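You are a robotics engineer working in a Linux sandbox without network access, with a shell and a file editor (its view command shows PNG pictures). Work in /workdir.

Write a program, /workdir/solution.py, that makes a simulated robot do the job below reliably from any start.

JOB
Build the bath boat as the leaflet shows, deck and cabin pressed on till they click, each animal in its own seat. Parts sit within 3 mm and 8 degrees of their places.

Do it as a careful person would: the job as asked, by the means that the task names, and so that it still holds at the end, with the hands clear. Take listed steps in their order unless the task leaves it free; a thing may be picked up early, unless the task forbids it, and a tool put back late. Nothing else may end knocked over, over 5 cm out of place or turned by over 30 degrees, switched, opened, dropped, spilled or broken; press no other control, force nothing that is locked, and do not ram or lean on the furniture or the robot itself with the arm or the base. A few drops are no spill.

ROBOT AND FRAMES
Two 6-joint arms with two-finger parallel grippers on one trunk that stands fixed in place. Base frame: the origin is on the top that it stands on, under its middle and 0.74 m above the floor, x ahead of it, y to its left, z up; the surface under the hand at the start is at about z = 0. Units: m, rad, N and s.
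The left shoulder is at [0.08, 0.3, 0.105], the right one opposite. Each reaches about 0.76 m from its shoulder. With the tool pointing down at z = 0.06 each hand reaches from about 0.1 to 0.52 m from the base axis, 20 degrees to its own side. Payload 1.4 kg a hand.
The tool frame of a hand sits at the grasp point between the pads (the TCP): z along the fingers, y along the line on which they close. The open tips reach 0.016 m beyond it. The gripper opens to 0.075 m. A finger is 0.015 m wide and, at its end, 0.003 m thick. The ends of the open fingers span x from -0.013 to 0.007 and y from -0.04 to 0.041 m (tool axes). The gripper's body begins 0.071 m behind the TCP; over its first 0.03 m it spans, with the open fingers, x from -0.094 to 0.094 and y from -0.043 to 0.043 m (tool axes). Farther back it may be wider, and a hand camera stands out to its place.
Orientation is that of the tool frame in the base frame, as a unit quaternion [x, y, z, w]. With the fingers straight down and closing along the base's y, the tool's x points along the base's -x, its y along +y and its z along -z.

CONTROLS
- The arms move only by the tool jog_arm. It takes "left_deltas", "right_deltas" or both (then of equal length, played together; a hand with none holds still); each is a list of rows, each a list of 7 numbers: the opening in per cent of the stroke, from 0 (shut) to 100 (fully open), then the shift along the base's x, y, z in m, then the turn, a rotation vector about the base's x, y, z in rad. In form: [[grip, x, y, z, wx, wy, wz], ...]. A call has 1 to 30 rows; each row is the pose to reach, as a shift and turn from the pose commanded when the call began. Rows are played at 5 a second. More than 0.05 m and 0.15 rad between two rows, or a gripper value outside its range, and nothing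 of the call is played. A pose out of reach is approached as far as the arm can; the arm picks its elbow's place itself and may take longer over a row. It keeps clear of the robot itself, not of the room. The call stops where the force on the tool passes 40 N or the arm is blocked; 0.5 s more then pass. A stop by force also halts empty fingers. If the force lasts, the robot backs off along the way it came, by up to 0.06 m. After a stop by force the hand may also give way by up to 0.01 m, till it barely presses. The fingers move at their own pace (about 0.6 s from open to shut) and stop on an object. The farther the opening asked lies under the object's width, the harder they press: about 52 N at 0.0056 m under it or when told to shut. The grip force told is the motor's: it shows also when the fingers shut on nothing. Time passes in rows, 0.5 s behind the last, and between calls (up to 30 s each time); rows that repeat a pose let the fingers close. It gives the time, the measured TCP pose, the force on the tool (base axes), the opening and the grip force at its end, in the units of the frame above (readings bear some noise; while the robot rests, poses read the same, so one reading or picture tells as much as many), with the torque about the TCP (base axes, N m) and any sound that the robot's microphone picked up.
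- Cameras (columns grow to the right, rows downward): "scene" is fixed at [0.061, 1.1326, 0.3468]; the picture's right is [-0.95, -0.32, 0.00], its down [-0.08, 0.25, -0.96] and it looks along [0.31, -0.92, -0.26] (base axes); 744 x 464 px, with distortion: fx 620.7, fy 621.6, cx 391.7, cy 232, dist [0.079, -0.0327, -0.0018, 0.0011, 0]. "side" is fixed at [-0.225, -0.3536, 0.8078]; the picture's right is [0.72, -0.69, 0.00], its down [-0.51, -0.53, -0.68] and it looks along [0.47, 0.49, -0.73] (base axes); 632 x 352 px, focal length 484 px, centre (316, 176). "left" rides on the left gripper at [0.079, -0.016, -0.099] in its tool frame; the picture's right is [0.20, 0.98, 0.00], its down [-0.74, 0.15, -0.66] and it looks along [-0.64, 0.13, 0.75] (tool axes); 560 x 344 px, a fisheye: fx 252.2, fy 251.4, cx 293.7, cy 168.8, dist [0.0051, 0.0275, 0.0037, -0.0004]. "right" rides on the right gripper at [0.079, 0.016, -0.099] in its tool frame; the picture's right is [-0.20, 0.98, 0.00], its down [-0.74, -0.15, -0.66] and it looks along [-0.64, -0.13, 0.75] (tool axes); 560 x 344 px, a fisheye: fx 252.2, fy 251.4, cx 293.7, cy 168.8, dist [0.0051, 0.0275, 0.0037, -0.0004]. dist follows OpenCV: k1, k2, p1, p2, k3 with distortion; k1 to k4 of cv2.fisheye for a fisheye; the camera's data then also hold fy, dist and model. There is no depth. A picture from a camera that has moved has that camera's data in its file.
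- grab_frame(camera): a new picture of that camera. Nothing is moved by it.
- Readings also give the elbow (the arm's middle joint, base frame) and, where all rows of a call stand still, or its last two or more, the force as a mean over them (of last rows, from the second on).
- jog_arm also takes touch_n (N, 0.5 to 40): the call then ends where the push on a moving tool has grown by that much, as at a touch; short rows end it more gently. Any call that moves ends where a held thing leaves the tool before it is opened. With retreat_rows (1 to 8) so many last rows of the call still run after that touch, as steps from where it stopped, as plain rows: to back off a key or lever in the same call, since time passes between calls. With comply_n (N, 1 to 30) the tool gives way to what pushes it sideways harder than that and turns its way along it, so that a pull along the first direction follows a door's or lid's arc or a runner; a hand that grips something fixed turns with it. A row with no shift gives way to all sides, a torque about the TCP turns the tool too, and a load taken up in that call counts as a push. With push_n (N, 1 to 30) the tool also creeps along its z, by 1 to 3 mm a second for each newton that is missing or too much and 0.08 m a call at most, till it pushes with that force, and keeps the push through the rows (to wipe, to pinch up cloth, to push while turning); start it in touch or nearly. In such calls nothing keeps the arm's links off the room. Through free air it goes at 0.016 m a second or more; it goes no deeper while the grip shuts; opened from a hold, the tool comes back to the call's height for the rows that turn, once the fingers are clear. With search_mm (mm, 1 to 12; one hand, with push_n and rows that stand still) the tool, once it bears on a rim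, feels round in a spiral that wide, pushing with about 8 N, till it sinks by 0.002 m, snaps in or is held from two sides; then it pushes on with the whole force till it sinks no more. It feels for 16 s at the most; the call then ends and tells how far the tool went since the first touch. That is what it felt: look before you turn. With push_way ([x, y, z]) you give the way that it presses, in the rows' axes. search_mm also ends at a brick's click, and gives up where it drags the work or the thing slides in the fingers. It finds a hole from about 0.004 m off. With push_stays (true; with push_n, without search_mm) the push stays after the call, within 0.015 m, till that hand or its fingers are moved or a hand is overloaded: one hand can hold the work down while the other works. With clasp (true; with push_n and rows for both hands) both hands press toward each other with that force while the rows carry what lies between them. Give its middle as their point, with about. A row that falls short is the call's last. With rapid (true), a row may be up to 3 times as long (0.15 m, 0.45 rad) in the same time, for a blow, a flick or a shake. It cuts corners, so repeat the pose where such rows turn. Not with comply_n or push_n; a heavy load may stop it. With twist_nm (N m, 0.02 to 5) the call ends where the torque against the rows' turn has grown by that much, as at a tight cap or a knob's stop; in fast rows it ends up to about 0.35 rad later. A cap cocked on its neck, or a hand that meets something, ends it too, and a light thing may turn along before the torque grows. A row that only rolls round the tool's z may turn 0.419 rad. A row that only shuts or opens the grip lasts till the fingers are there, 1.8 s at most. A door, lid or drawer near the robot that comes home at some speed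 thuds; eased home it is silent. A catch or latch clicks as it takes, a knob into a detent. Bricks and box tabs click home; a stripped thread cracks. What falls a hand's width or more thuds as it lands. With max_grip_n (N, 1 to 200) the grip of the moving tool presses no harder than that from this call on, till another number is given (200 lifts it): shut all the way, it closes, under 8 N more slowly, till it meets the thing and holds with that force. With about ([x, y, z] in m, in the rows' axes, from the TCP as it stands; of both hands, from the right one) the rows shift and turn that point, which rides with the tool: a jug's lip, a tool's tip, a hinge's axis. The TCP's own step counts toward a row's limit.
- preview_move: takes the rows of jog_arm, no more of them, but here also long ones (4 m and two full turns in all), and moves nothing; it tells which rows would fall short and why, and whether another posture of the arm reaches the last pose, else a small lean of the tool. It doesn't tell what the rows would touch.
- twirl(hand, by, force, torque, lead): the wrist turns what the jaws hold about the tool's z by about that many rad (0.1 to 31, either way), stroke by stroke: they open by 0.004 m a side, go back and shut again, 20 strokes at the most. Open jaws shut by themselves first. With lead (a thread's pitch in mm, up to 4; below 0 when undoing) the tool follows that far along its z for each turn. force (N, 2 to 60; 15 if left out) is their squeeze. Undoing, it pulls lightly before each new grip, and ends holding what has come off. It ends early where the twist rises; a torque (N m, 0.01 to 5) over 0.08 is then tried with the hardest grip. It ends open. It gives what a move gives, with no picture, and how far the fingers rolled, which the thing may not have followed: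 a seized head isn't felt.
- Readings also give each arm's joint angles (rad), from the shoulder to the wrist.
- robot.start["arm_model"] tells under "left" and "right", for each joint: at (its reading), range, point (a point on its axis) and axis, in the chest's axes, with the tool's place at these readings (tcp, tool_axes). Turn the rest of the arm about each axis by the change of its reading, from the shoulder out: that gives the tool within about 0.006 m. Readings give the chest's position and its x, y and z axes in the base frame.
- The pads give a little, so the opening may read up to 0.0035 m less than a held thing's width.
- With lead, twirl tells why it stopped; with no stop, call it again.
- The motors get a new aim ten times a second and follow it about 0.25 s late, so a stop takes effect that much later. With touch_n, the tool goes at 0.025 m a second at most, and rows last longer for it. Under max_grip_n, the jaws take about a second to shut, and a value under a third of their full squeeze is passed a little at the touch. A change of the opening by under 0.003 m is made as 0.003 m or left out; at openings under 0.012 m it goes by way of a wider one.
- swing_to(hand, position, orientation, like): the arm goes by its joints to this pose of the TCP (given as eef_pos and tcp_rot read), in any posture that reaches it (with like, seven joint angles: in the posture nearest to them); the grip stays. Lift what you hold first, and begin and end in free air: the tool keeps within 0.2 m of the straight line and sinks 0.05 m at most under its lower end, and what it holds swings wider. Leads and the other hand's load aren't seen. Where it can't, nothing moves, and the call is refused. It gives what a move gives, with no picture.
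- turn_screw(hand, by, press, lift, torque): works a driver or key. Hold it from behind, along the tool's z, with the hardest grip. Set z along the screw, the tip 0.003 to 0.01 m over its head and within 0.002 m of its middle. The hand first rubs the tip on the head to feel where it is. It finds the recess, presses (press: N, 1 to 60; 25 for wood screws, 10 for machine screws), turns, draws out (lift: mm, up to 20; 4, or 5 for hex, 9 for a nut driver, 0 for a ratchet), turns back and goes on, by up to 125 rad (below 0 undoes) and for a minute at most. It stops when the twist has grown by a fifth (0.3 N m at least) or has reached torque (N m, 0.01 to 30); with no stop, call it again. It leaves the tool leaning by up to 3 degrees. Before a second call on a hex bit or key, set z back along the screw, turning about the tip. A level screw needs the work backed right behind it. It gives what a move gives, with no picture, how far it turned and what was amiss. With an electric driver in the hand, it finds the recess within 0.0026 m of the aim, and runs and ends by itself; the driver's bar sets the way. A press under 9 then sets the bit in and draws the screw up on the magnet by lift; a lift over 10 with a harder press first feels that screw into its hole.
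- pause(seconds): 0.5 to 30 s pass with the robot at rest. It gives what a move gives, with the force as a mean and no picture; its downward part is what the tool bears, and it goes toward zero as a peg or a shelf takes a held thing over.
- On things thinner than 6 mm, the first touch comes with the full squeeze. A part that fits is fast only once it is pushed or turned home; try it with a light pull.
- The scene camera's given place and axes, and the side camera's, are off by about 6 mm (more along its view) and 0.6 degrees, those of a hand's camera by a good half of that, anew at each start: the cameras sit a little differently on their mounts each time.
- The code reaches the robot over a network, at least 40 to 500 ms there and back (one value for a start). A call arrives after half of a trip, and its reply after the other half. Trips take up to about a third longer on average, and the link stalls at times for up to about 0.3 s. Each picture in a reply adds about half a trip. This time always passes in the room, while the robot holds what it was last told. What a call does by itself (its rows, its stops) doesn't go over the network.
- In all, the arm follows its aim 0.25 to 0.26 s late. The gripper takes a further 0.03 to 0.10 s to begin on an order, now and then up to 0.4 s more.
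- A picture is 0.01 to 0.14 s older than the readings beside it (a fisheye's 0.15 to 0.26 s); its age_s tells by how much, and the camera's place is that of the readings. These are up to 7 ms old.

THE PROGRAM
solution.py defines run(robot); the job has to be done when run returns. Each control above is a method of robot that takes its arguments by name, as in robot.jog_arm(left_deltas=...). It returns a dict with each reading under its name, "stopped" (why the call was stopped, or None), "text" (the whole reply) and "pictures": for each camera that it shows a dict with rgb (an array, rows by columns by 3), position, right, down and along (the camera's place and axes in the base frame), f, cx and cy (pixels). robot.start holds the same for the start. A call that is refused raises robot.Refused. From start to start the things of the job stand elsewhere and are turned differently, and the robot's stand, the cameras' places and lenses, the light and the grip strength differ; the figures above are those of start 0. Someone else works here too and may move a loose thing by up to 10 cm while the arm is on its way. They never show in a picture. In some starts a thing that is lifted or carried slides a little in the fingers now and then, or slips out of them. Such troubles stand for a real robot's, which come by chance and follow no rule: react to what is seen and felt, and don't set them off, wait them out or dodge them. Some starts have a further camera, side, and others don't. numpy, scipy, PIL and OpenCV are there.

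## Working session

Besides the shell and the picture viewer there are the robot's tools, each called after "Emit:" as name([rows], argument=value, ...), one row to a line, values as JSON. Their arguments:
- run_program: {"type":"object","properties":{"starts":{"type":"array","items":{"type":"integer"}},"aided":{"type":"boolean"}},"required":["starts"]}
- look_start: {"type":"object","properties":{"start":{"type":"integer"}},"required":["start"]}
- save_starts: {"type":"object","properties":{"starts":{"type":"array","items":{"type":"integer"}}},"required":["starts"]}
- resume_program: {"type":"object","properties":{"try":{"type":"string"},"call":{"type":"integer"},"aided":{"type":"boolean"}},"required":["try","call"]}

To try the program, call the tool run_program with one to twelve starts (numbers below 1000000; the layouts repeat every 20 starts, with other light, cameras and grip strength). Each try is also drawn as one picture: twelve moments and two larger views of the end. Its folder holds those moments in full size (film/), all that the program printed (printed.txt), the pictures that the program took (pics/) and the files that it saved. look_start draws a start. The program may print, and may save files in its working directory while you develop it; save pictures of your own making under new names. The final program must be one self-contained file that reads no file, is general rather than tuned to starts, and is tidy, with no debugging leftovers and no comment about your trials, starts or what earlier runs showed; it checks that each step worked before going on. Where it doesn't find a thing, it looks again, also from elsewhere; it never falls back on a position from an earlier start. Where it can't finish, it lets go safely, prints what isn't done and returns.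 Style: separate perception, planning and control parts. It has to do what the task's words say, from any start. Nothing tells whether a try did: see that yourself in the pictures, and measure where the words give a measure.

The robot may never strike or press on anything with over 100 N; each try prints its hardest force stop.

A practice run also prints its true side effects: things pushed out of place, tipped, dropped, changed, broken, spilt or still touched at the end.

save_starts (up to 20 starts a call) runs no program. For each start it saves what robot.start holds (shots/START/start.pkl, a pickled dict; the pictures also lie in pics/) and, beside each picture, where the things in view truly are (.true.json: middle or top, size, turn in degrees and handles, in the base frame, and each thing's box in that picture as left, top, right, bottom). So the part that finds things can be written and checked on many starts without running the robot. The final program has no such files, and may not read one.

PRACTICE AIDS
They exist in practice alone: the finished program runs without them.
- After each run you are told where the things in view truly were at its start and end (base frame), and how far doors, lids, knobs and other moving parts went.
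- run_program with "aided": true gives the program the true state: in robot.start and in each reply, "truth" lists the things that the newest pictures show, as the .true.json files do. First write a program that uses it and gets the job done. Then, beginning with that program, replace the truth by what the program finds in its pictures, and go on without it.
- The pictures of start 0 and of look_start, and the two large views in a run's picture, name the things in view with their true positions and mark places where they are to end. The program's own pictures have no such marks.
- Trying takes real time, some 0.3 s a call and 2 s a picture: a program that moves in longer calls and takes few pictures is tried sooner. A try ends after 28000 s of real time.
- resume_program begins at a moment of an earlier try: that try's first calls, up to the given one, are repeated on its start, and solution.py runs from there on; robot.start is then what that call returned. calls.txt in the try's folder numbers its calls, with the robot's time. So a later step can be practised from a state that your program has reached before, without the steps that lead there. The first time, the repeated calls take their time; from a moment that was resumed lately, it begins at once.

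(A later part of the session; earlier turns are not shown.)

```bash
cd /workdir && cp final_050.py solution.py && md5sum solution.py final_050.py && wc -l solution.py && diff -rq src src_050; ls src; wc -l src/*; ls -d /workdir/tries/* 2>/dev/null | tail -5; ls
```

```text
65a3b6ae2f2a283fd2d48b0c2a4f67c3  solution.py
65a3b6ae2f2a283fd2d48b0c2a4f67c3  final_050.py
3384 solution.py
00_header.py
10_maths.py
20_mesh.py
22_shapes.py
24_robot.py
26_job.py
28_palette.py
30_view.py
32_belief.py
34_fit.py
35_detect.py
36_world.py
40_room.py
42_grasps.py
44_hops.py
46_scout.py
50_driver.py
52_skills.py
60_job.py
    25 src/00_header.py
   121 src/10_maths.py
   274 src/20_mesh.py
   115 src/22_shapes.py
   110 src/24_robot.py
    45 src/26_job.py
    29 src/28_palette.py
   200 src/30_view.py
   160 src/32_belief.py
   197 src/34_fit.py
   242 src/35_detect.py
   487 src/36_world.py
   180 src/40_room.py
   112 src/42_grasps.py
   312 src/44_hops.py
    90 src/46_scout.py
   196 src/50_driver.py
   292 src/52_skills.py
   196 src/60_job.py
  3383 total
dev
final_034.py
final_050.py
pics
runs
shots
solution.py
src
src_023
src_026
src_034
src_045
src_050
start0
```

```bash
cd /workdir && cat src/60_job.py
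```

```text
# ======================================================================================
# The job
# ======================================================================================


class Builder:
    """Goes through the leaflet's steps, and takes up again whatever goes wrong."""

    PATIENCE = 24  # how many setbacks one step may have
    SUSPICION = 6  # after so many, a part may not lie as believed

    def __init__(self, robot):
        self.worker = Worker(robot)
        self.world, self.driver = self.worker.world, self.worker.driver
        self.hull = self.world.parts["hull"]
        self.done, self.cleared = set(), set()
        self.setbacks = dict.fromkeys(self.world.parts.values(), 0)
        self.hop, self.streak = None, 0  # the hop under way, and the setbacks since one went well

    @property
    def undone(self):
        return [part for part in self.world.parts.values() if part not in self.done]

    def build(self):
        while self.undone and self.setbacks[part := self.undone[0]] < self.PATIENCE:
            with self._working_on(part):
                self._advance(part)
                self.streak = 0
            with self._working_on(part):
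                self._inspect()

    def clear_hands(self):
        for arm in self.world.arms.values():
            self._wind_up(arm)

    @contextlib.contextmanager
    def _working_on(self, part):
        """Recover from what goes wrong meanwhile, and count it against a step."""
        self.hop = None
        try:
            yield
        except MISHAPS as mishap:
            print(f"At the {part.name}: {mishap}.")
            note("mishap", "" if isinstance(mishap, Setback) else __import__("traceback").format_exc())
            self._recover()
            self._count_setback(part, getattr(mishap, "gravity", 1))

    def _count_setback(self, part, gravity):
        if part.loose and self.setbacks[part] % self.SUSPICION + gravity >= self.SUSPICION:
            self._seek_anew(part)
        self.setbacks[part] += gravity
        self.streak += max(gravity, 1)

    def _seek_anew(self, part):
        part.lose()
        self.worker.scout.renew(part.frame[:3, 3])

    def _advance(self, part):
        """Make one hop that serves a step."""
        self.worker.survey(self.world.parts.values())
        self._find([self.hull] + [part] * (not part.seated))
        if part.seated:
            return self._verify(part)
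        self.hop = hop = next(filter(None, self._options(part)), None)
        note("==", part.name, hop and hop.part.name, hop and hop_text(self.world, hop.part, hop))
        if hop is None and part is self.hull and not part.held:
            return self.done.add(part)
        if hop is None:
            self.worker.examine([part])
            raise Setback("no grasp is in reach", 3)
        if not hop.part.held:
            self.worker.pick(hop)
        if hop.site is None:
            Seating(self.worker, hop).carry_out()
            return self._verify(part, self.worker.look(hop.arm))
        self.worker.put_down(hop)
        self.setbacks[part] += 0.5
        if part is self.hull:
            self.done.add(part)
        elif hop.part is not part:
            self.cleared.add(hop.part)

    def _options(self, part):
        """Plan hops for a step, the best first: with its own part, or with one that is, or will be, in the way."""
        world, others = self.world, [other for other in self.undone if other is not part]
        held = [other for other in others if other.held]
        if part is self.hull:
            yield plan_berth(world, part)
        elif held:
            yield plan_clearing(world, held[0])
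        elif part.held:
            plans = (plan_hop, plan_clearing) if self.streak < 3 else (plan_clearing, plan_hop)
            yield from (plan(world, part) for plan in plans)
        else:
            movable = [other for other in others if other.loose and other not in self.cleared]
            yield from (plan_clearing(world, other) for other in others
                        if other.perched or other in movable and boxed_in(world, other))
            yield plan_hop(world, part)
            yield from (plan_clearing(world, other) for other in hindrances(world, part) if other in movable)
            if not world.parts["deck"].seated:
                yield plan_berth(world, self.hull)

    def _find(self, parts):
        for _ in range(2):
            self.worker.survey(parts)
            lost = [part for part in parts if not part.found]
            if not lost:
                return
            for part in lost:
                part.stray = 2.0
            self.worker.scout.renew()
        raise Setback(f"the {lost[0].name} isn't to be seen", 6)

    def _verify(self, part, look=None):
        """See that a part that has been let go sits as it should; a figure, from two sides."""
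        views_due = 1 + part.design.figure
        for attempt in range(4):
            seen = look is not None and part in look.fits
            views_due -= seen
            note("seated", seen, show6(seat_error(self.world, part)))
            if seen and views_due <= 0 and sits_well(self.world, part):
                axes = lever(seat_of(self.world, part)[:3, :3].T, np.zeros(3))[:5]
                part.constrain(part.parent, axes, -seat_error(self.world, part)[:5], [0.7 * MM] * 3 + [0.7 * DEG] * 2)
                return self.done.add(part)
            if attempt < 3:
                part.loosen(spread(0.5, (1, 1, 4)) if seen and views_due > 0 else spread(1.5, 3))
                look = self.worker.examine([part])
        self._undo(part, seen)
        raise Setback(f"the {part.name} doesn't sit right", 0)

    def _inspect(self):
        """Look again at parts that pictures have spoken against, and at all of them in the end."""
        suspects = [part for part in self.world.parts.values() if part in self.done and part.seated
                    and part.parent is not self.hull and not part.design.clicks
                    and (part.denials > 1 or not self.undone)]
        for part in suspects:
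            part.loosen(spread(1, 2))
            part.denials = min(part.denials, 1)
        for _ in range(3 * bool(suspects)):
            self.worker.examine(suspects)
        for part in suspects:
            note("inspect", part.name, part.denials, show6(seat_error(self.world, part)))
            if part in self.done and (part.denials > 2 or not sits_well(self.world, part, 1.2)):
                print(f"The {part.name} has left its seat.")
                self._undo(part, seen=part.denials <= 2)

    def _undo(self, part, seen):
        """Take a part, and all on it, for loose again."""
        for other in self.world.parts.values():
            if other.parent is part:
                self._undo(other, seen)
        self.done.discard(part)
        self.setbacks[part] += 2
        part.hand_to(None, 0)
        if not seen:
            self._seek_anew(part)

    def _recover(self):
        """Bring the hands into the open, with what they still hold."""
        if self.hop is not None:
            hop, grasps = self.hop, grasps_of(self.hop.part.design)
            gaps = np.minimum(*(grasps.gaps_from(grasps.tools[k]) for k in (hop.pick, hop.place)))
            hop.part.dislike[hop.arm.side] += 0.1 + 0.4 * np.exp(-gaps / 0.4)
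        for arm in self.world.arms.values():
            with contextlib.suppress(*MISHAPS):
                self.driver.relax(arm)
            if arm.held and arm.width < arm.grip - 3 * MM:
                self._seek_anew(arm.held)
                arm.held = None
            with contextlib.suppress(*MISHAPS):
                self.worker.withdraw(arm)
        if self.hull.touched:
            self.hull.lay(2, 2)

    def _wind_up(self, arm):
        """Put down what a hand still holds, at worst where it came from, and take the hand away."""
        for attempt in range(3):
            try:
                if part := arm.held:
                    hop = plan_clearing(self.world, part) if attempt < 2 else None
                    self.worker.put_down(hop or Hop(part, arm, 0, 0, part.taken_from, 0))
                return self.worker.park(arm, self.world.other(arm).links)
            except MISHAPS:
                self._recover()


def run(robot):
    builder = Builder(robot)
    try:
        builder.build()
    finally:
        builder.clear_hands()
    if builder.undone:
        print("Not done: " + ", ".join(part.name for part in builder.undone))
    else:
        print("The boat is built.")
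```

```bash
cd /workdir && sed -n 1,260p src/36_world.py
```

```text
# ======================================================================================
# Perception: the world as the cameras show it
# ======================================================================================

MOUNT_DOUBT = spread(3.5, 0.35)  # how far a hand's camera may sit from its given place


def joints_read(sign, angles, position):
    """The joints as read, sharpened by the finer reading of the tool's position."""
    joints = np.delete(angles, 2)
    frames = link_frames(sign, joints)
    moves = joint_twists(sign, frames)[:3]
    gap = position - frames[6, :3, 3]
    return joints + moves.T @ np.linalg.solve(moves @ moves.T + 0.02 * np.eye(3), gap)


def table_colour(view):
    """The bluest of the pale colours that cover much of the work zone."""
    pixels = np.stack(np.meshgrid(np.arange(0, view.width, 5), np.arange(0, view.height, 5)), -1)
    colours = cv2.blur(view.rgb, (5, 5))[::5, ::5]
    ground = ground_points(view, view.rays(pixels) @ view.pose[:3, :3].T, 0)
    colours = colours[view.shows(pixels) & in_work_zone(ground) & (colours.mean(-1) > 45)]
    tints = colour_features(colours / 128)[:, :2]
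    blueness = tints[:, 1] - tints[:, 0]
    company = cKDTree(tints).query_ball_point(tints, 0.006, return_length=True) * (blueness < 0.2)
    tint = tints[np.argmax(np.where(company > 0.25 * company.max(), blueness, -1))]
    for _ in range(8):
        alike = norm(tints - tint) < 0.012
        tint = tints[alike].mean(0)
    return colours[alike].mean(0) / colours[alike].mean() * np.percentile(colours[alike].mean(1), 60)


class Camera(Node):
    def __init__(self, belief, picture, arm=None):
        seen_from = View(picture).pose
        if arm is None:
            super().__init__(belief, None, seen_from, spread(8, 0.7))
        else:
            self.mount = invert(ideal_tool(arm.sign, arm.joints)) @ seen_from
            super().__init__(belief, arm, self.mount, MOUNT_DOUBT)
        self.white, self.pictures, self.view = None, 0, None

    def doubt_at(self, point):
        """How far off a thing at this point may seem, from the doubt about the camera alone."""
        return self.belief.doubt(lever(np.eye(3), point - self.frame[:3, 3]) @ self.jacobian())

    def develop(self, picture):
        self.view = view = View(picture)
        if self.parent is not None:
            arm = self.parent
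            joints = ideal_joints(arm.sign, view.pose @ invert(self.mount))
            if np.all(np.abs(joints - arm.joints) < 0.1):
                arm.read(joints, arm.drive)
        view.pose = self.frame
        if self.white is None:
            self.white = table_colour(view)
        view.colour = view.rgb / self.white
        self.pictures += 1
        return view


class Thing(Node):
    """A part: loose on the table, held by an arm, or sitting on another part."""

    def __init__(self, belief, design):
        super().__init__(belief, None, np.eye(4), spread(0, 0))
        self.design, self.name, self.mesh = design, design.name, design.mesh
        self.found = False
        self.touched = False  # whether a hand, or what it holds, may be moving it
        self.stray = 0.0  # how far from its last place it is sought lying anyhow, if it is lost
        self.dislike = dict.fromkeys(SIDES, 0.0)  # for each arm and grasp, how badly it and its like have done
        self.taken_from = np.eye(4)  # where it was last picked up
        self.denials = 0  # how many pictures in a row have spoken against it
        self.repeats = 0  # how many pictures have shown it sitting in the fingers as it does now
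        self.forget_turns()

    def forget_turns(self):
        self.turn_votes = np.zeros(12 // (self.design.turns or 12))
        self.turn_views = np.zeros((1, 3))  # whence its turns were compared, scaled by sharpness

    def rename_turn(self, turn):
        """Take it that the thing is turned about its own upright axis from where it was believed."""
        self.local, self.turn_views = self.local @ turn, self.turn_views @ turn[:3, :3]

    @property
    def root(self):
        return self.parent.root if isinstance(self.parent, Thing) else self

    @property
    def loose(self):
        return self.found and self.parent is None

    @property
    def held(self):
        return isinstance(self.parent, ArmModel)

    @property
    def seated(self):
        return isinstance(self.parent, Thing)

    @property
    def upright(self):
        return self.frame[2, 2] > 0.97

    @property
    def rest(self):
        """The steady way to lie on the table that is most like the way in which it lies, or last lay."""
        frame = self.taken_from if self.held else self.frame
        return self.mesh.rests[np.argmax(self.mesh.rests[:, 2, :3] @ frame[2, :3])]

    @property
    def bottom(self):
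        return carry(self.frame, self.mesh.corners)[:, 2].min()

    @property
    def perched(self):
        """Whether it lies loose on another part."""
        return self.loose and self.bottom > 3 * MM

    @property
    def footprint(self):
        points = carry(self.frame, self.mesh.corners)
        return points[points[:, 2] < points[:, 2].min() + 3 * MM, :2]

    def engulfs(self, other):
        """Whether another thing is believed to be, to a good part, inside this one."""
        points = carry(invert(self.frame) @ other.frame, other.mesh.dots(3 * MM))
        return np.mean(self.mesh.distance(points) == 0) > 0.05

    def play(self, millimetres, degrees):
        """The covariance of a chance movement, which keeps an upright thing on the table."""
        if self.held:
            arm = lever(self.parent.frame[:3, :3], self.frame[:3, 3] - self.parent.frame[:3, 3])
            return arm @ spread(millimetres * np.array([1, 0.1, 1]), degrees * np.array([0.3, 1.5, 0.3])) @ arm.T
        if self.loose and not self.touched and self.frame[2, 2] > 0.999 and abs(self.frame[2, 3]) < 1 * MM:
            return spread((millimetres, millimetres, 0), (0, 0, degrees))
        return spread(millimetres, degrees)

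    def lay(self, millimetres, degrees):
        """Take it that the thing has come to rest upright on the table."""
        self.hand_to(None, 0)
        kept = np.eye(len(self.belief.cov))[self.span] * np.array([[1, 1, 0, 0, 0, 1]]).T
        self.belief.restate(self.span, kept, lying(millimetres, degrees))
        self.local = pose(rot_z(heading(self.local)), self.local[:3, 3] * [1, 1, 0])
        self.touched = False

    def lose(self):
        self.hand_to(None, 0)
        self.found, self.touched, self.stray = False, False, 0.14


@dataclasses.dataclass(eq=False)
class Guess:
    """Something that has been sighted, but not often or well enough to be relied on."""

    mesh: Mesh
    frame: np.ndarray
    evidence: float = 0.0
    best: float = 0.0


@functools.lru_cache(4)
def joined(members):
    """One mesh for several parts, given as pairs of a mesh and its flattened pose in the first."""
    def moved(kind):
        return [placed(solid, np.reshape(at, (4, 4))[:3, :3], np.reshape(at, (4, 4))[:3, 3] / MM)
                for mesh, at in members for solid in getattr(mesh, kind)]
    return members[0][0] if len(members) == 1 else Mesh(moved("solids"), moved("vague"))


class World:
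    """The arms, the cameras and the things, kept up to date from readings and pictures."""

    def __init__(self, start):
        self.belief = Belief()
        self.arms = {side: ArmModel(self.belief, side, self.joints_in(start, side), start[side + "_width"])
                     for side in SIDES}
        self.cameras = {name: Camera(self.belief, picture, self.arms.get(name))
                        for name, picture in start["pictures"].items()}
        self.parts = {design.name: Thing(self.belief, design) for design in STEPS}
        self.leaflet = Thing(self.belief, LEAFLET)
        self.table, self.guesses = TableMap(), []
        self.leaflet_views, self.recent = [], []  # the latest backdrops, while something is sought

    @staticmethod
    def joints_in(reply, side):
        return joints_read(SIDES[side], reply[side + "_joint angles"], reply[side + "_eef_pos"])

    def read(self, reply, commands):
        for side, arm in self.arms.items():
            joints = self.joints_in(reply, side)
            arm.read(joints, np.clip((commands[side] - joints) / 0.005, -1, 1))
            arm.width = reply[side + "_width"]

    def other(self, arm):
        return next(other for other in self.arms.values() if other is not arm)

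    @property
    def things(self):
        return [thing for thing in (self.leaflet, *self.parts.values()) if thing.root.found]

    @property
    def missing(self):
        return [part for part in self.parts.values() if not part.found]

    def before_wall(self, points):
        """How far points lie on this side of the wall behind the leaflet."""
        if not self.leaflet.found:
            return np.ones(points.shape[:-1])
        return WALL_GAP - (points - self.leaflet.frame[:3, 3]) @ rot_z(heading(self.leaflet.frame))[:, 0]

    def may_hold_parts(self, points):
        return in_work_zone(points) & (self.before_wall(points) > -0.02)

    def may_hold(self, part, points):
        """Which points a lost part may have got to."""
        near = norm((points - part.frame[:3, 3])[..., :2]) < part.stray + part.mesh.radius
        return near & self.may_hold_parts(points)

    def group(self, root):
        return [root] + [part for part in self.parts.values() if part.root is root and part is not root]

    def whole_mesh(self, root):
        """The mesh of a part together with all that sits on it."""
        back = invert(root.frame)
        return joined(tuple((part.mesh, tuple((back @ part.frame).round(3).ravel() + 0.0))
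                            for part in self.group(root)))

    def bodies(self, without=()):
        """Every known body as a mesh with its frame; leaving out an arm leaves out its fingers."""
        bodies = [(thing.mesh, thing.frame) for thing in self.things if thing not in without]
        for arm in self.arms.values():
            bodies += [*zip(LINKS, arm.links), (PALM, arm.frame)]
            bodies += [(mesh, arm.frame @ shift(y=sign * arm.width / 2))
                       for mesh, sign in zip(FINGERS, BOTH) if arm not in without]
        return bodies + [(POST, np.eye(4))]

    def observe(self, name, picture):
        """Take in a picture. Returns the fit of each thing that it bears out."""
        look = Look(self, self.cameras[name], picture)
        self._forget_a_little(look.camera)
        if look.camera.pictures <= 8 and name in SIDES and self.arms[name].held is None:
            look.calibrate_mount()
        if not self.leaflet.found or sum(camera.pictures for camera in self.cameras.values()) < 10:
            self._find_leaflet(look.view)
        else:
            self.leaflet_views = []
        look.track()
        if self.missing:
            look.search()
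        if not self.missing:
            self.recent = []
        self.guesses = [guess for guess in self.guesses if guess.evidence > 0 and self.missing]
        return look

    def _find_leaflet(self, view):
        """Place the leaflet by the latest views together: one alone often shows too little of it."""
        leaflet = self.leaflet
        self.leaflet_views = self.leaflet_views[-8:] + [Backdrop(view, self.bodies([leaflet]))]
        frame = find_leaflet(self.leaflet_views, leaflet.frame if leaflet.found else None)
```

```bash
cd /workdir && sed -n 260,490p src/36_world.py
```

```text
        frame = find_leaflet(self.leaflet_views, leaflet.frame if leaflet.found else None)
        if frame is not None:
            leaflet.put(None, frame, lying(20, 4))
            leaflet.found = True

    def _forget_a_little(self, camera):
        """Keep the belief open to correction, most of all while it rests on few pictures."""
        share = 0.015 + 0.15 / camera.pictures
        if camera.parent is not None:
            span = camera.parent.span
            self.belief.cov[span, span] += np.diag(share * ArmModel.DOUBT) ** 2
        for part in self.parts.values():
            if part.loose:
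                part.loosen(part.play(0.15 + 3 * share, 0.1 + 3 * share))


def seat_of(world, part):
    return world.parts[part.design.base].frame @ shift(*np.array(part.design.seat) * MM)


class Look:
    """The work on one picture."""

    def __init__(self, world, camera, picture):
        self.world, self.camera, self.belief = world, camera, world.belief
        self.view = camera.develop(picture)
        self.fits = {}  # the things that the picture bears out
        self.denied = []  # the things that should show well, and don't
        self.rough = {}  # where things roughly show, in the camera's frame

    def calibrate_mount(self):
        """Find how a hand's camera sits, from the empty fingers that it shows."""
        arm = self.camera.parent
        jacobian = Node.jacobian_against(arm, self.camera)
        others, mesh, prior = self.world.bodies([arm]), gripper_mesh(round(arm.width, 4)), self.belief.doubt(jacobian)
        fit = Fit(self.view, others, mesh, arm.frame, prior)
        moves = [np.eye(4)] + [align(self.view, others, [(mesh, arm.frame)], prior + MOUNT_DOUBT) for _ in range(3)]
        rival = max((Fit(self.view, others, mesh, arm.frame, prior + MOUNT_DOUBT, move @ arm.frame, (9, 6, 4, 3, 2))
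                     for move in moves), key=lambda fit: fit.support)
        if rival.support > max(fit.support + 0.06, 0.35):
            note("mount", round(fit.support, 2), round(rival.support, 2), show6(rival.step))
            self.camera.loosen(MOUNT_DOUBT)
            fit = rival
        if fit.support > 0.35:
            self._update(jacobian, fit)

    def track(self):
        """Fit every known thing in view; give up those that are plainly no longer there."""
        world = self.world
        sizes = {thing: self._size(thing) for thing in world.things}
        seen = sorted((thing for thing in sizes if sizes[thing] > 70),
                      key=lambda thing: (thing is world.leaflet, -sizes[thing]))
        self._align([thing for thing in seen if thing.root.loose and thing is not world.leaflet][:6])
        for root in dict.fromkeys(thing.root for thing in seen):
            members = [thing for thing in seen if thing.root is root]
            if self._follow(members[0]) or root is not world.leaflet and self._recover(root, members[0]):
                root.denials = 0
                for thing in members[1:]:
                    thing.denials = 0 if self._follow(thing) else thing.denials + (thing in self.denied)
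            elif root.loose and not root.touched and root.denials > 2:
                root.lose()

    def _align(self, things):
        """If the camera's own pose is in doubt, first find roughly where all things show."""
        if len(things) > 1:
            first, prior = things[0], self._prior(things[0])
            if blur(self.view, first.mesh, first.frame, prior)[1] > 2:
                move = align(self.view, self.world.bodies(things),
                             [(thing.mesh, thing.frame) for thing in things], prior)
                self.rough = {thing: invert(self.view.pose) @ move @ thing.frame for thing in things}

    def _size(self, thing):
        _, _, shown, size = sighting(self.view, self.world.bodies([thing]), thing.mesh, thing.frame)
        return size * (shown[:INNER_POINTS].mean() > 0.15)

    def _prior(self, thing):
        return self.belief.doubt(thing.jacobian_against(self.camera))

    def _update(self, jacobian, fit, weight=1.0):
        self.belief.update(jacobian, *(weight * term for term in fit.measurement()))
        self.view.pose = self.camera.frame

    def _follow(self, thing):
        """Fit a thing where it is believed to be."""
        others = self.world.bodies([thing])
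        guess = self.view.pose @ self.rough[thing] if thing in self.rough else None
        fit = Fit(self.view, others, thing.mesh, thing.frame, self._prior(thing), guess)
        if guess is not None and not fit.good:
            fit = Fit(self.view, others, thing.mesh, thing.frame, fit.prior)
        if thing.root.held or thing.root.touched:
            fit = self._allow_for_shift(thing, fit)
        if fit.size > 250 and fit.fill > 0.1 and fit.shown > 0.5:
            fit = self._compare_turns(thing, fit)
        if fit.good:
            same_view = thing.parent is not None and thing.parent is self.camera.parent
            thing.repeats = (thing.repeats + 1) * same_view
            self._update(thing.jacobian_against(self.camera), fit, max(thing.repeats, 1) ** -2.0)
            self.fits[thing] = fit
        elif fit.plain:
            self.denied.append(thing)
        return fit.good

    def _allow_for_shift(self, thing, fit):
        """Loosen a thing that is being handled if the picture says that it has shifted."""
        root = thing.root
        if any(other.root is root for other in self.fits):
            return fit
        play = root.play(2.5, min(4, 0.25 / root.mesh.radius))
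        arm = lever(np.eye(3), thing.frame[:3, 3] - root.frame[:3, 3])
        wide = Fit(self.view, fit.others, thing.mesh, thing.frame, fit.prior + arm @ play @ arm.T,
                   fit.frame, (6, 3, 2))
        odds = wide.evidence(wide.prior) - wide.evidence(fit.prior)
        note("shift" if odds > 2 else "", thing.name, round(odds, 1), round(fit.support, 2), round(wide.support, 2), show6(wide.step))
        gain = 0.06 if thing.mesh.mirrors else -0.02  # what a mirror shows is easily taken for its edges
        if not wide.good or wide.support < fit.support + gain or odds < (8 if root.held else 2):
            return fit
        root.loosen(play)
        root.repeats = 0
        return wide

    def _compare_turns(self, thing, fit):
        """A small part's outline says little about the way it faces: let its paints decide."""
        eye = unit(carry(invert(thing.frame), self.view.pose[:3, 3])) * fit.scale
        if (thing.design.turns == ROUND or thing.mesh.radius > 0.05
                or np.max(thing.turn_views @ eye) > 0.85 * fit.scale ** 2):
            return fit
        axis = np.r_[0, 0, 0, thing.frame[:3, 2]]
        doubt = thing.play(1.5, 0) + np.outer(axis, axis) * (12 * DEG) ** 2
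        turns = pose(rot_z(np.arange(len(thing.turn_votes)) * 30 * DEG))
        rivals = [Fit(self.view, fit.others, thing.mesh, frame, fit.prior + doubt, frame, (3, 2))
                  for frame in fit.frame @ turns]
        scores = np.array([rival.painted() + 0.5 * fit.size * rival.support for rival in rivals])
        thing.turn_votes += (scores - scores.max()) / (fit.size + 500)
        thing.turn_views = np.r_[thing.turn_views, [eye]]
        best = np.argmax(thing.turn_votes + 0.005 * np.eye(len(turns))[0])
        if best == 0 or not rivals[best].good:
            return fit
        note("turn", thing.name, best, thing.turn_votes.round(3))
        thing.rename_turn(turns[best])
        thing.turn_votes = np.roll(thing.turn_votes, -best)
        thing.loosen(doubt)
        return Fit(self.view, fit.others, thing.mesh, thing.frame, self._prior(thing), rivals[best].frame)

    def _recover(self, root, largest):
        """Fit a thing, with all that sits on it, that has shifted a little."""
        play = root.play(6, min(12, 0.5 / root.mesh.radius))
        others, mesh = self.world.bodies(self.world.group(root)), self.world.whole_mesh(root)
        fit = Fit(self.view, others, mesh, root.frame, self._prior(root) + play)
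        if not fit.good or fit.shown < 0.3 or fit.support < 0.35:
            if largest in self.denied and (fit.plain or largest is root):
                root.denials += 1 + (fit.size > 2000) + 2 * (fit.fill < 0)
            return False
        note("recovered", root.name, show6(fit.step))
        root.loosen(play)
        root.repeats = 0
        self._update(root.jacobian_against(self.camera), fit)
        self.fits[largest] = fit
        self.denied = [thing for thing in self.denied if thing is not largest]
        return True

    def search(self):
        """Look for the missing parts, and believe in those that have been sighted well enough."""
        world = self.world
        bodies, unsighted = world.bodies(), list(world.guesses)
        for fit in self._finds(bodies):
            part = next((part for part in world.missing if world.whole_mesh(part) is fit.mesh), None)
            fallen = part is not None and part.stray > 0
            guess = self._add_sighting(fit, 0.015 if fallen else 0.045)
            needed = 2.2 if fallen or fit.mesh.mirrors else 1.2
            unsighted = [other for other in unsighted if other is not guess]
            if part and self.camera.parent and guess.evidence > needed and fit.weight > 0.5:
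                self._adopt(part, fit)
                world.guesses.remove(guess)
        for guess in unsighted:
            _, _, shown, size = sighting(self.view, bodies, guess.mesh, guess.frame)
            guess.evidence -= (shown.mean() > 0.8) * min(size / 500, 1)

    def _finds(self, bodies):
        """Yield fits of what the known bodies don't account for: upright, or anyhow near where it was lost."""
        world, backdrop = self.world, Backdrop(self.view, bodies)
        world.table.take_in(backdrop)
        fallen = [part for part in world.missing if part.stray]
        meshes = dict.fromkeys(world.whole_mesh(part) for part in world.parts.values() if part.parent is None)
        for fit in Search(backdrop, world.may_hold_parts, self.camera.doubt_at).finds(meshes):
            if not any(world.may_hold(part, fit.frame[:3, 3]) for part in fallen if world.whole_mesh(part) is fit.mesh):
                yield fit
        if fallen:
            parts = [part for part in world.parts.values() if part.root.loose]
            supports = [(part.mesh, part.frame) for part in parts]
            world.recent = world.recent[-3:] + [Backdrop(self.view, world.bodies(parts))]
            world.recent[-1].add(supports, bare=False)
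        for part in fallen:
            part.stray += 0.01
            seats = [seat_of(world, part) for base in parts if base.name == part.design.base]
            search = FallenSearch(world.recent, Relief(supports), seats, functools.partial(world.may_hold, part),
                                  self.camera.doubt_at)
            yield from search.finds([world.whole_mesh(part)])

    def _add_sighting(self, fit, reach):
        """Add a sighting to the guess that it agrees with, or to a new one."""
        def apart(guess):
            return norm(carry(guess.frame - fit.frame, fit.mesh.middle)) + (guess.mesh is not fit.mesh)

        guess = min(self.world.guesses, key=apart, default=None)
        if guess is None or apart(guess) > reach:
            guess = Guess(fit.mesh, fit.frame)
            self.world.guesses.append(guess)
        guess.evidence += fit.weight
        if fit.weight >= guess.best:
            guess.frame, guess.best = fit.frame, fit.weight
        return guess

    def _adopt(self, thing, fit):
        """Bring a newly found thing into the belief."""
        seen = unrolled(thing.mesh, fit.frame) if thing.design.rolls else fit.frame
        upright = not thing.stray or standing(seen)
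        frame = pose(rot_z(heading(seen)), seen[:3, 3] * [1, 1, 0]) if upright else seen
        thing.put(None, frame, lying(30, 20) if upright else spread((10, 10, 2.5), 8))
        thing.found, thing.denials = True, 0
        thing.forget_turns()
        self.fits[thing] = Fit(self.view, self.world.bodies(self.world.group(thing)), fit.mesh, frame,
                               self._prior(thing), seen, (3, 2))
        self._update(thing.jacobian_against(self.camera), self.fits[thing])
        for other in self.world.parts.values():
            if other is not thing and other.loose and not thing.stray and thing.engulfs(other):
                note("mistaken", other.name, "for", thing.name)
                other.found = False
```

```bash
cd /workdir && cat src/52_skills.py
```

```text
# ======================================================================================
# Control: looking, picking and placing
# ======================================================================================


class Worker:
    """The skills of the two hands, each checked by their cameras."""

    def __init__(self, robot):
        self.world = World(robot.start)
        self.driver, self.scout = Driver(robot, self.world), Scout(self.world)
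        for name, picture in sorted(robot.start["pictures"].items(), key=lambda item: item[0] in SIDES):
            self.scout.take_in(self.world.observe(name, picture))

    def look(self, arm):
        look = self.driver.look(arm.side)
        self.scout.take_in(look)
        return look

    def sight(self, arm, thing, surely=False):
        """Look, and tell whether some of a thing is seen. That it is gone is a setback."""
        seen = any(other.root is thing.root for other in self.look(arm).fits)
        if not thing.root.found or surely and not seen:
            self.scout.renew(thing.frame[:3, 3])
            raise Setback(f"the {thing.name} isn't seen where it was")
        return seen

    def visit(self, views):
        """Take a picture from the best of the views that can be got to."""
        for _, arm, joints in views[:6]:
            if self.driver.travel(arm, joints, SAFE_HEIGHT):
                if arm.width < STROKE / 2:
                    self.driver.set_fingers(arm, STROKE)
                return self.look(arm)
        return None

    def survey(self, wanted, most=30):
        """Look over the table until the wanted parts are found or nothing is left to see."""
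        for _ in range(most):
            if all(part.found for part in wanted):
                return
            views = self.scout.next_views()
            if not views or views[0][0] < 4 or self.visit(views) is None:
                return

    def examine(self, parts):
        """Take a picture of some parts from a new side."""
        points = np.array([carry(part.frame, part.mesh.middle) for part in parts])
        return self.visit(self.scout.views_of(points, np.ones(len(points))))

    def park(self, arm, other_links):
        """Fold an arm where it leaves room for the other one."""
        self._go_to_any(arm, waiting_postures(self.world, arm, other_links)[:40:5], SAFE_HEIGHT)

    def _go_to_any(self, arm, postures, floor):
        for joints in postures:
            if self.driver.travel(arm, joints, floor):
                return

    def make_way(self, arm, other_links):
        room = Room(self.world, arm, arm.width, without=self.world.things)
        room.avoid(other_links)
        if np.min(arm.sign * arm.links[3:, 1, 3]) < 0.2 or room.clearance(arm.joints[None])[0] < 0.02:
            self.park(arm, other_links)

    def reach(self, arm, tool, floor):
        goal = arm.joints_for(tool)
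        if np.isnan(goal).any():
            raise Setback("a pose is out of reach")
        self.make_way(self.world.other(arm), arm.links_at(goal))
        if not self.driver.travel(arm, goal, floor):
            raise Setback(f"the {arm.side} arm finds no way", 0.5)

    def withdraw(self, arm):
        """Get some room: lift a load straight up, or draw empty fingers back."""
        way = UP if arm.held else -arm.frame[:3, 2]
        distance = Room.as_it_is(self.world, arm).way_out(arm.frame, way, LIFT)
        if distance > 0:
            self.driver.glide(arm, shift(*way * distance) @ arm.frame)
        if arm.held is None:
            self._get_clear(arm)

    def _get_clear(self, arm):
        """Where a straight line ends at the arm's reach, go on until the fingers are free to move."""
        postures = np.r_[[arm.joints], detours(arm.joints, arm.joints, 200)]
        gaps = np.min([Room(self.world, arm, width).clearance(postures) for width in (0, arm.width, STROKE)], 0)
        if gaps[0] < AMPLE:
            ways = norm((postures - arm.joints) * JOINT_PACE) - 10 * gaps.clip(max=LIFT)
            self._go_to_any(arm, postures[np.argsort(ways)[:3]], 0)

    def open_hand(self, arm, width):
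        """Set the empty fingers, and make sure that nothing gets between them."""
        self.driver.set_fingers(arm, width)
        if arm.width > width + 4 * MM:
            self.driver.set_fingers(arm, STROKE)
            raise Setback("something is between the fingers")

    def pick(self, hop):
        part, arm, driver, grasps = hop.part, hop.arm, self.driver, grasps_of(hop.part.design)
        depth, width, planned = grasps.depths[hop.pick], grasps.widths[hop.pick], part.frame

        def tool(back=0.0):
            return backed(part.frame @ grasps.tools[hop.pick], back)

        self.open_hand(arm, width + PICK_SLACK)
        self.reach(arm, tool(depth + 2 * STANDOFF), TALLEST_PART + 0.01)
        self.sight(arm, part)
        for back in (depth + STANDOFF, 0, 0, 0):
            moved = difference(part.frame, planned)
            if norm(moved[:3]) > 0.02 or norm(moved[3:]) > 0.35:
                raise Setback(f"the {part.name} lies otherwise than planned for")
            driver.approach(arm, tool(max(back, depth) + STANDOFF), tool(back), max(depth + 3 * MM - back, 0))
            self.sight(arm, part, surely=back > 0)
            error = np.abs(difference(tool(), arm.frame).reshape(2, 3) @ arm.frame[:3, :3])
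            note("pick error", show6(error.ravel()))
            if np.all(error < [(2 * MM, 2.5 * MM, 1.7 * MM), (3 * DEG,) * 3]):
                break
        if norm(error[0]) > 4 * MM:
            raise Setback(f"the fingers don't get to the {part.name}")
        driver.set_fingers(arm, 0)
        note("width", arm.width, width)
        if not -4.5 * MM < arm.width - width < 2 * MM:
            part.loosen(part.play(5, 10))
            driver.set_fingers(arm, width + PICK_SLACK)
            raise Setback(f"the fingers missed the {part.name}")
        self.world.table.known = np.r_[self.world.table.known, part.footprint]
        self._take_hold(arm, part, grasps.pinch_of(hop.pick), grasps.tools[hop.pick])
        self.withdraw(arm)
        self.look(arm)
        note("in hand", show6(difference(invert(part.local), grasps.tools[hop.pick])))

    @staticmethod
    def _take_hold(arm, part, pinch, grasp):
        """Let a part ride on a hand whose pads have centred it and squared its faces."""
        point, closing = carry(part.frame, np.array(pinch.at) * MM), arm.frame[:3, 1]
        about_point = lever(arm.frame[:3, :3], part.frame[:3, 3] - point)
        part.loosen(about_point @ spread((0.4, 3, 0.3), (1.5, 0.7, 3)) @ about_point.T)
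        part.taken_from = part.frame
        part.hand_to(arm, 0)
        part.touched, arm.held, arm.grip = False, part, arm.width
        skew = np.cross(part.frame[:3, :3] @ grasp[:3, 1], closing)
        axes = [unit(np.cross(part.frame[:3, 2], closing))] + [part.frame[:3, 2]] * (pinch.ways != ANY_WAY)
        part.constrain(arm, np.array([np.r_[closing, np.cross(point - part.frame[:3, 3], closing)]]
                                     + [np.r_[0, 0, 0, axis] for axis in axes]),
                       np.r_[closing @ (arm.frame[:3, 3] - point), np.array(axes) @ skew],
                       [0.3 * MM] + [1.2 * DEG] * len(axes))

    def let_go(self, arm, parent):
        """Open as widely as there is room, and draw back."""
        part, arm.held = arm.held, None
        part.hand_to(parent, spread((0.6, 0.6, 1.2), 1.5))
        for slack in (PICK_SLACK, 0.008, RELEASE_SLACK):
            width = np.clip(arm.grip + slack + 1 * MM, 0.013, STROKE)
            if Room(self.world, arm, width, without=[part]).clearance(arm.joints[None])[0] > 2.5 * MM:
                break
        self.driver.set_fingers(arm, width)
        self.withdraw(arm)

    def put_down(self, hop):
        part, arm, driver, grasps = hop.part, hop.arm, self.driver, grasps_of(hop.part.design)
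        site = hop.site @ grasps.tools[hop.place] @ invert(grasps.tools[hop.pick])

        def tool(height):
            return raised(site, height) @ invert(part.local)

        self.reach(arm, tool(2 * LIFT), 0)
        self.look(arm)
        driver.approach(arm, tool(2 * LIFT), tool(LIFT))
        driver.approach(arm, tool(LIFT), tool(0), learn=False)
        for height in np.array([-2.5, -5, -7.5, -10]) * MM:
            driver.carry_on(arm, tool(height + 2.5 * MM), tool(height))
            note("put", show6(difference(part.frame, site)), driver.push_on(arm))
            if part.frame[2, 3] - site[2, 3] > height + 1.5 * MM:
                break
        else:
            raise Setback(f"nothing bears the {part.name}")
        driver.relax(arm)
        self.let_go(arm, None)
        if part.upright:
            part.lay(1, 2)
        else:
            part.loosen(spread(2, 4))
        self.sight(arm, part)


class Seating:
    """Gets a held part into its seat: lines it up by sight, and tries again where it meets a rim."""

    TRIES = 10

    def __init__(self, worker, hop):
        part = hop.part
        self.worker, self.world, self.driver = worker, worker.world, worker.driver
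        self.part, self.arm, self.entry = part, hop.arm, part.design.entry * MM
        self.base = self.world.parts[part.design.base]
        self.boat, tools = self.base.root, grasps_of(part.design).tools
        self.turn = tools[hop.place] @ invert(tools[hop.pick])
        self.aside = np.zeros(2)  # a deliberate offset, to feel for the way in
        room = Room(self.world, self.arm, self.arm.width, (part.mesh, part.local), self.world.arms.values())
        self.clear = self.entry + np.clip(room.way_out(self.tool(self.entry), UP, 6 * MM), 6 * MM, None)

    def tool(self, height):
        """The tool pose at which the part is that high over its seat."""
        return seat_of(self.world, self.part) @ shift(*self.aside, height) @ self.turn @ invert(self.part.local)

    def offset(self):
        return difference(invert(seat_of(self.world, self.part)) @ self.part.frame, shift(*self.aside) @ self.turn)

    def carry_out(self):
        worker, arm, planned = self.worker, self.arm, self.boat.frame
        self._find_boat()
        if norm(difference(self.boat.frame, planned) * [1, 1, 1, 0.1, 0.1, 0.1]) > 0.02:
            raise Setback("the boat has moved")
        self.driver.approach(arm, self.tool(self.clear + LIFT), self.tool(self.clear))
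        for attempt in range(self.TRIES):
            self.aside = max(attempt - 2, 0) ** 0.5 * 0.6 * MM * rot_z(2.4 * attempt)[:2, 0]
            self._line_up()
            if self._enter() and self._go_home():
                return self._leave()
            worker.withdraw(arm)
            self.boat.lay(0.5, 0.5)
            if attempt % 4 == 1:
                worker.examine([self.part])
        raise Setback(f"the {self.part.name} doesn't go in", 3)

    def _find_boat(self):
        """Come over the seat with the boat seen anew, from the side if the load hides it."""
        over = self.tool(self.clear + LIFT)
        self.worker.reach(self.arm, over, 0)
        if self.worker.sight(self.arm, self.boat):
            return
        for side in BOTH:
            joints = self.arm.joints_for(shift(*self.boat.frame[:3, :3] @ (0, 0.05 * side, 0.02)) @ over)
            if self.driver.travel(self.arm, joints, 0) and self.worker.sight(self.arm, self.boat):
                return self.worker.reach(self.arm, self.tool(self.clear + LIFT), 0)
        self.worker.sight(self.arm, self.boat, surely=True)

    def _approach(self, height, learn):
        self.driver.approach(self.arm, self.tool(self.clear + LIFT), self.tool(height), self.clear - height, learn)

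    def _in_doubt(self):
        """Whether the hand's own pictures leave it open if the part is over its seat."""
        doubt = self.world.belief.doubt(self.part.jacobian_against(self.base))
        return np.diag(doubt)[:2].max() > (0.9 * MM) ** 2

    def _line_up(self):
        self.worker.sight(self.arm, self.boat)
        for _ in range(4):
            if self._in_doubt():
                note("in doubt", self.part.name)
                self.worker.withdraw(self.arm)
                self.worker.examine([self.part])
            self._approach(self.entry + 3 * MM, learn=True)
            self.worker.sight(self.arm, self.boat)
            note("hover", show6(self.offset() - np.eye(6)[2] * self.entry), show6(np.sqrt(np.diag(self.world.belief.doubt(self.part.jacobian_against(self.base))))))
            if norm(self.offset()[:2]) < 0.9 * MM and norm(self.offset()[3:]) < 1.2 * DEG:
                return

    def _enter(self):
        """Lower the part a little way in, and tell whether it went."""
        self.boat.touched, self.driver.heard = True, ""
        self._approach(self.entry - 1 * MM, learn=False)
        self.driver.carry_on(self.arm, self.tool(self.entry - 1 * MM), self.tool(self.entry - 5 * MM))
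        self.worker.sight(self.arm, self.boat)
        note("enter", show6(self.offset() - np.eye(6)[2] * self.entry), self.driver.push_on(self.arm))
        sunk = self.entry - self.offset()[2]
        return sunk > (1.3 if self.entry < 6 * MM else 2.2) * MM and norm(self.offset()[:2]) < 4 * MM

    def _go_home(self):
        """Lower the part to its seat; press one that has a catch until it is heard to click."""
        self.driver.carry_on(self.arm, self.tool(self.entry - 5 * MM), self.tool(-2 * MM))
        note("home", show6(self.offset()), self.driver.push_on(self.arm), self.driver.heard)
        if not self.part.design.clicks:
            return True
        for force in (8, 13, 18, 23, 28, 32):
            self.driver.press(self.arm, carry(self.arm.frame, (0, 0, FINGER_TIP - 2 * MM)), force)
            note("press", force, show6(self.offset()), self.driver.reply[self.arm.side + "_mean force"], self.driver.reply[self.arm.side + "_wrist_torque"], self.driver.heard)
            if any(sound in self.driver.heard for sound in ("snap", "click")):
                return True
        self.driver.relax(self.arm)
        return False

    def _leave(self):
        self.driver.relax(self.arm)
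        dragged = norm(self.offset()[:2]) / MM
        self.boat.lay(dragged / 2, dragged / 2)
        if self.part.design.turns != ROUND:
            self.part.rename_turn(invert(self.turn))
        if self.part.design.figure:
            self.part.forget_turns()
        self.worker.let_go(self.arm, self.base)
        self.boat.lay(0.7, 0.5)
```

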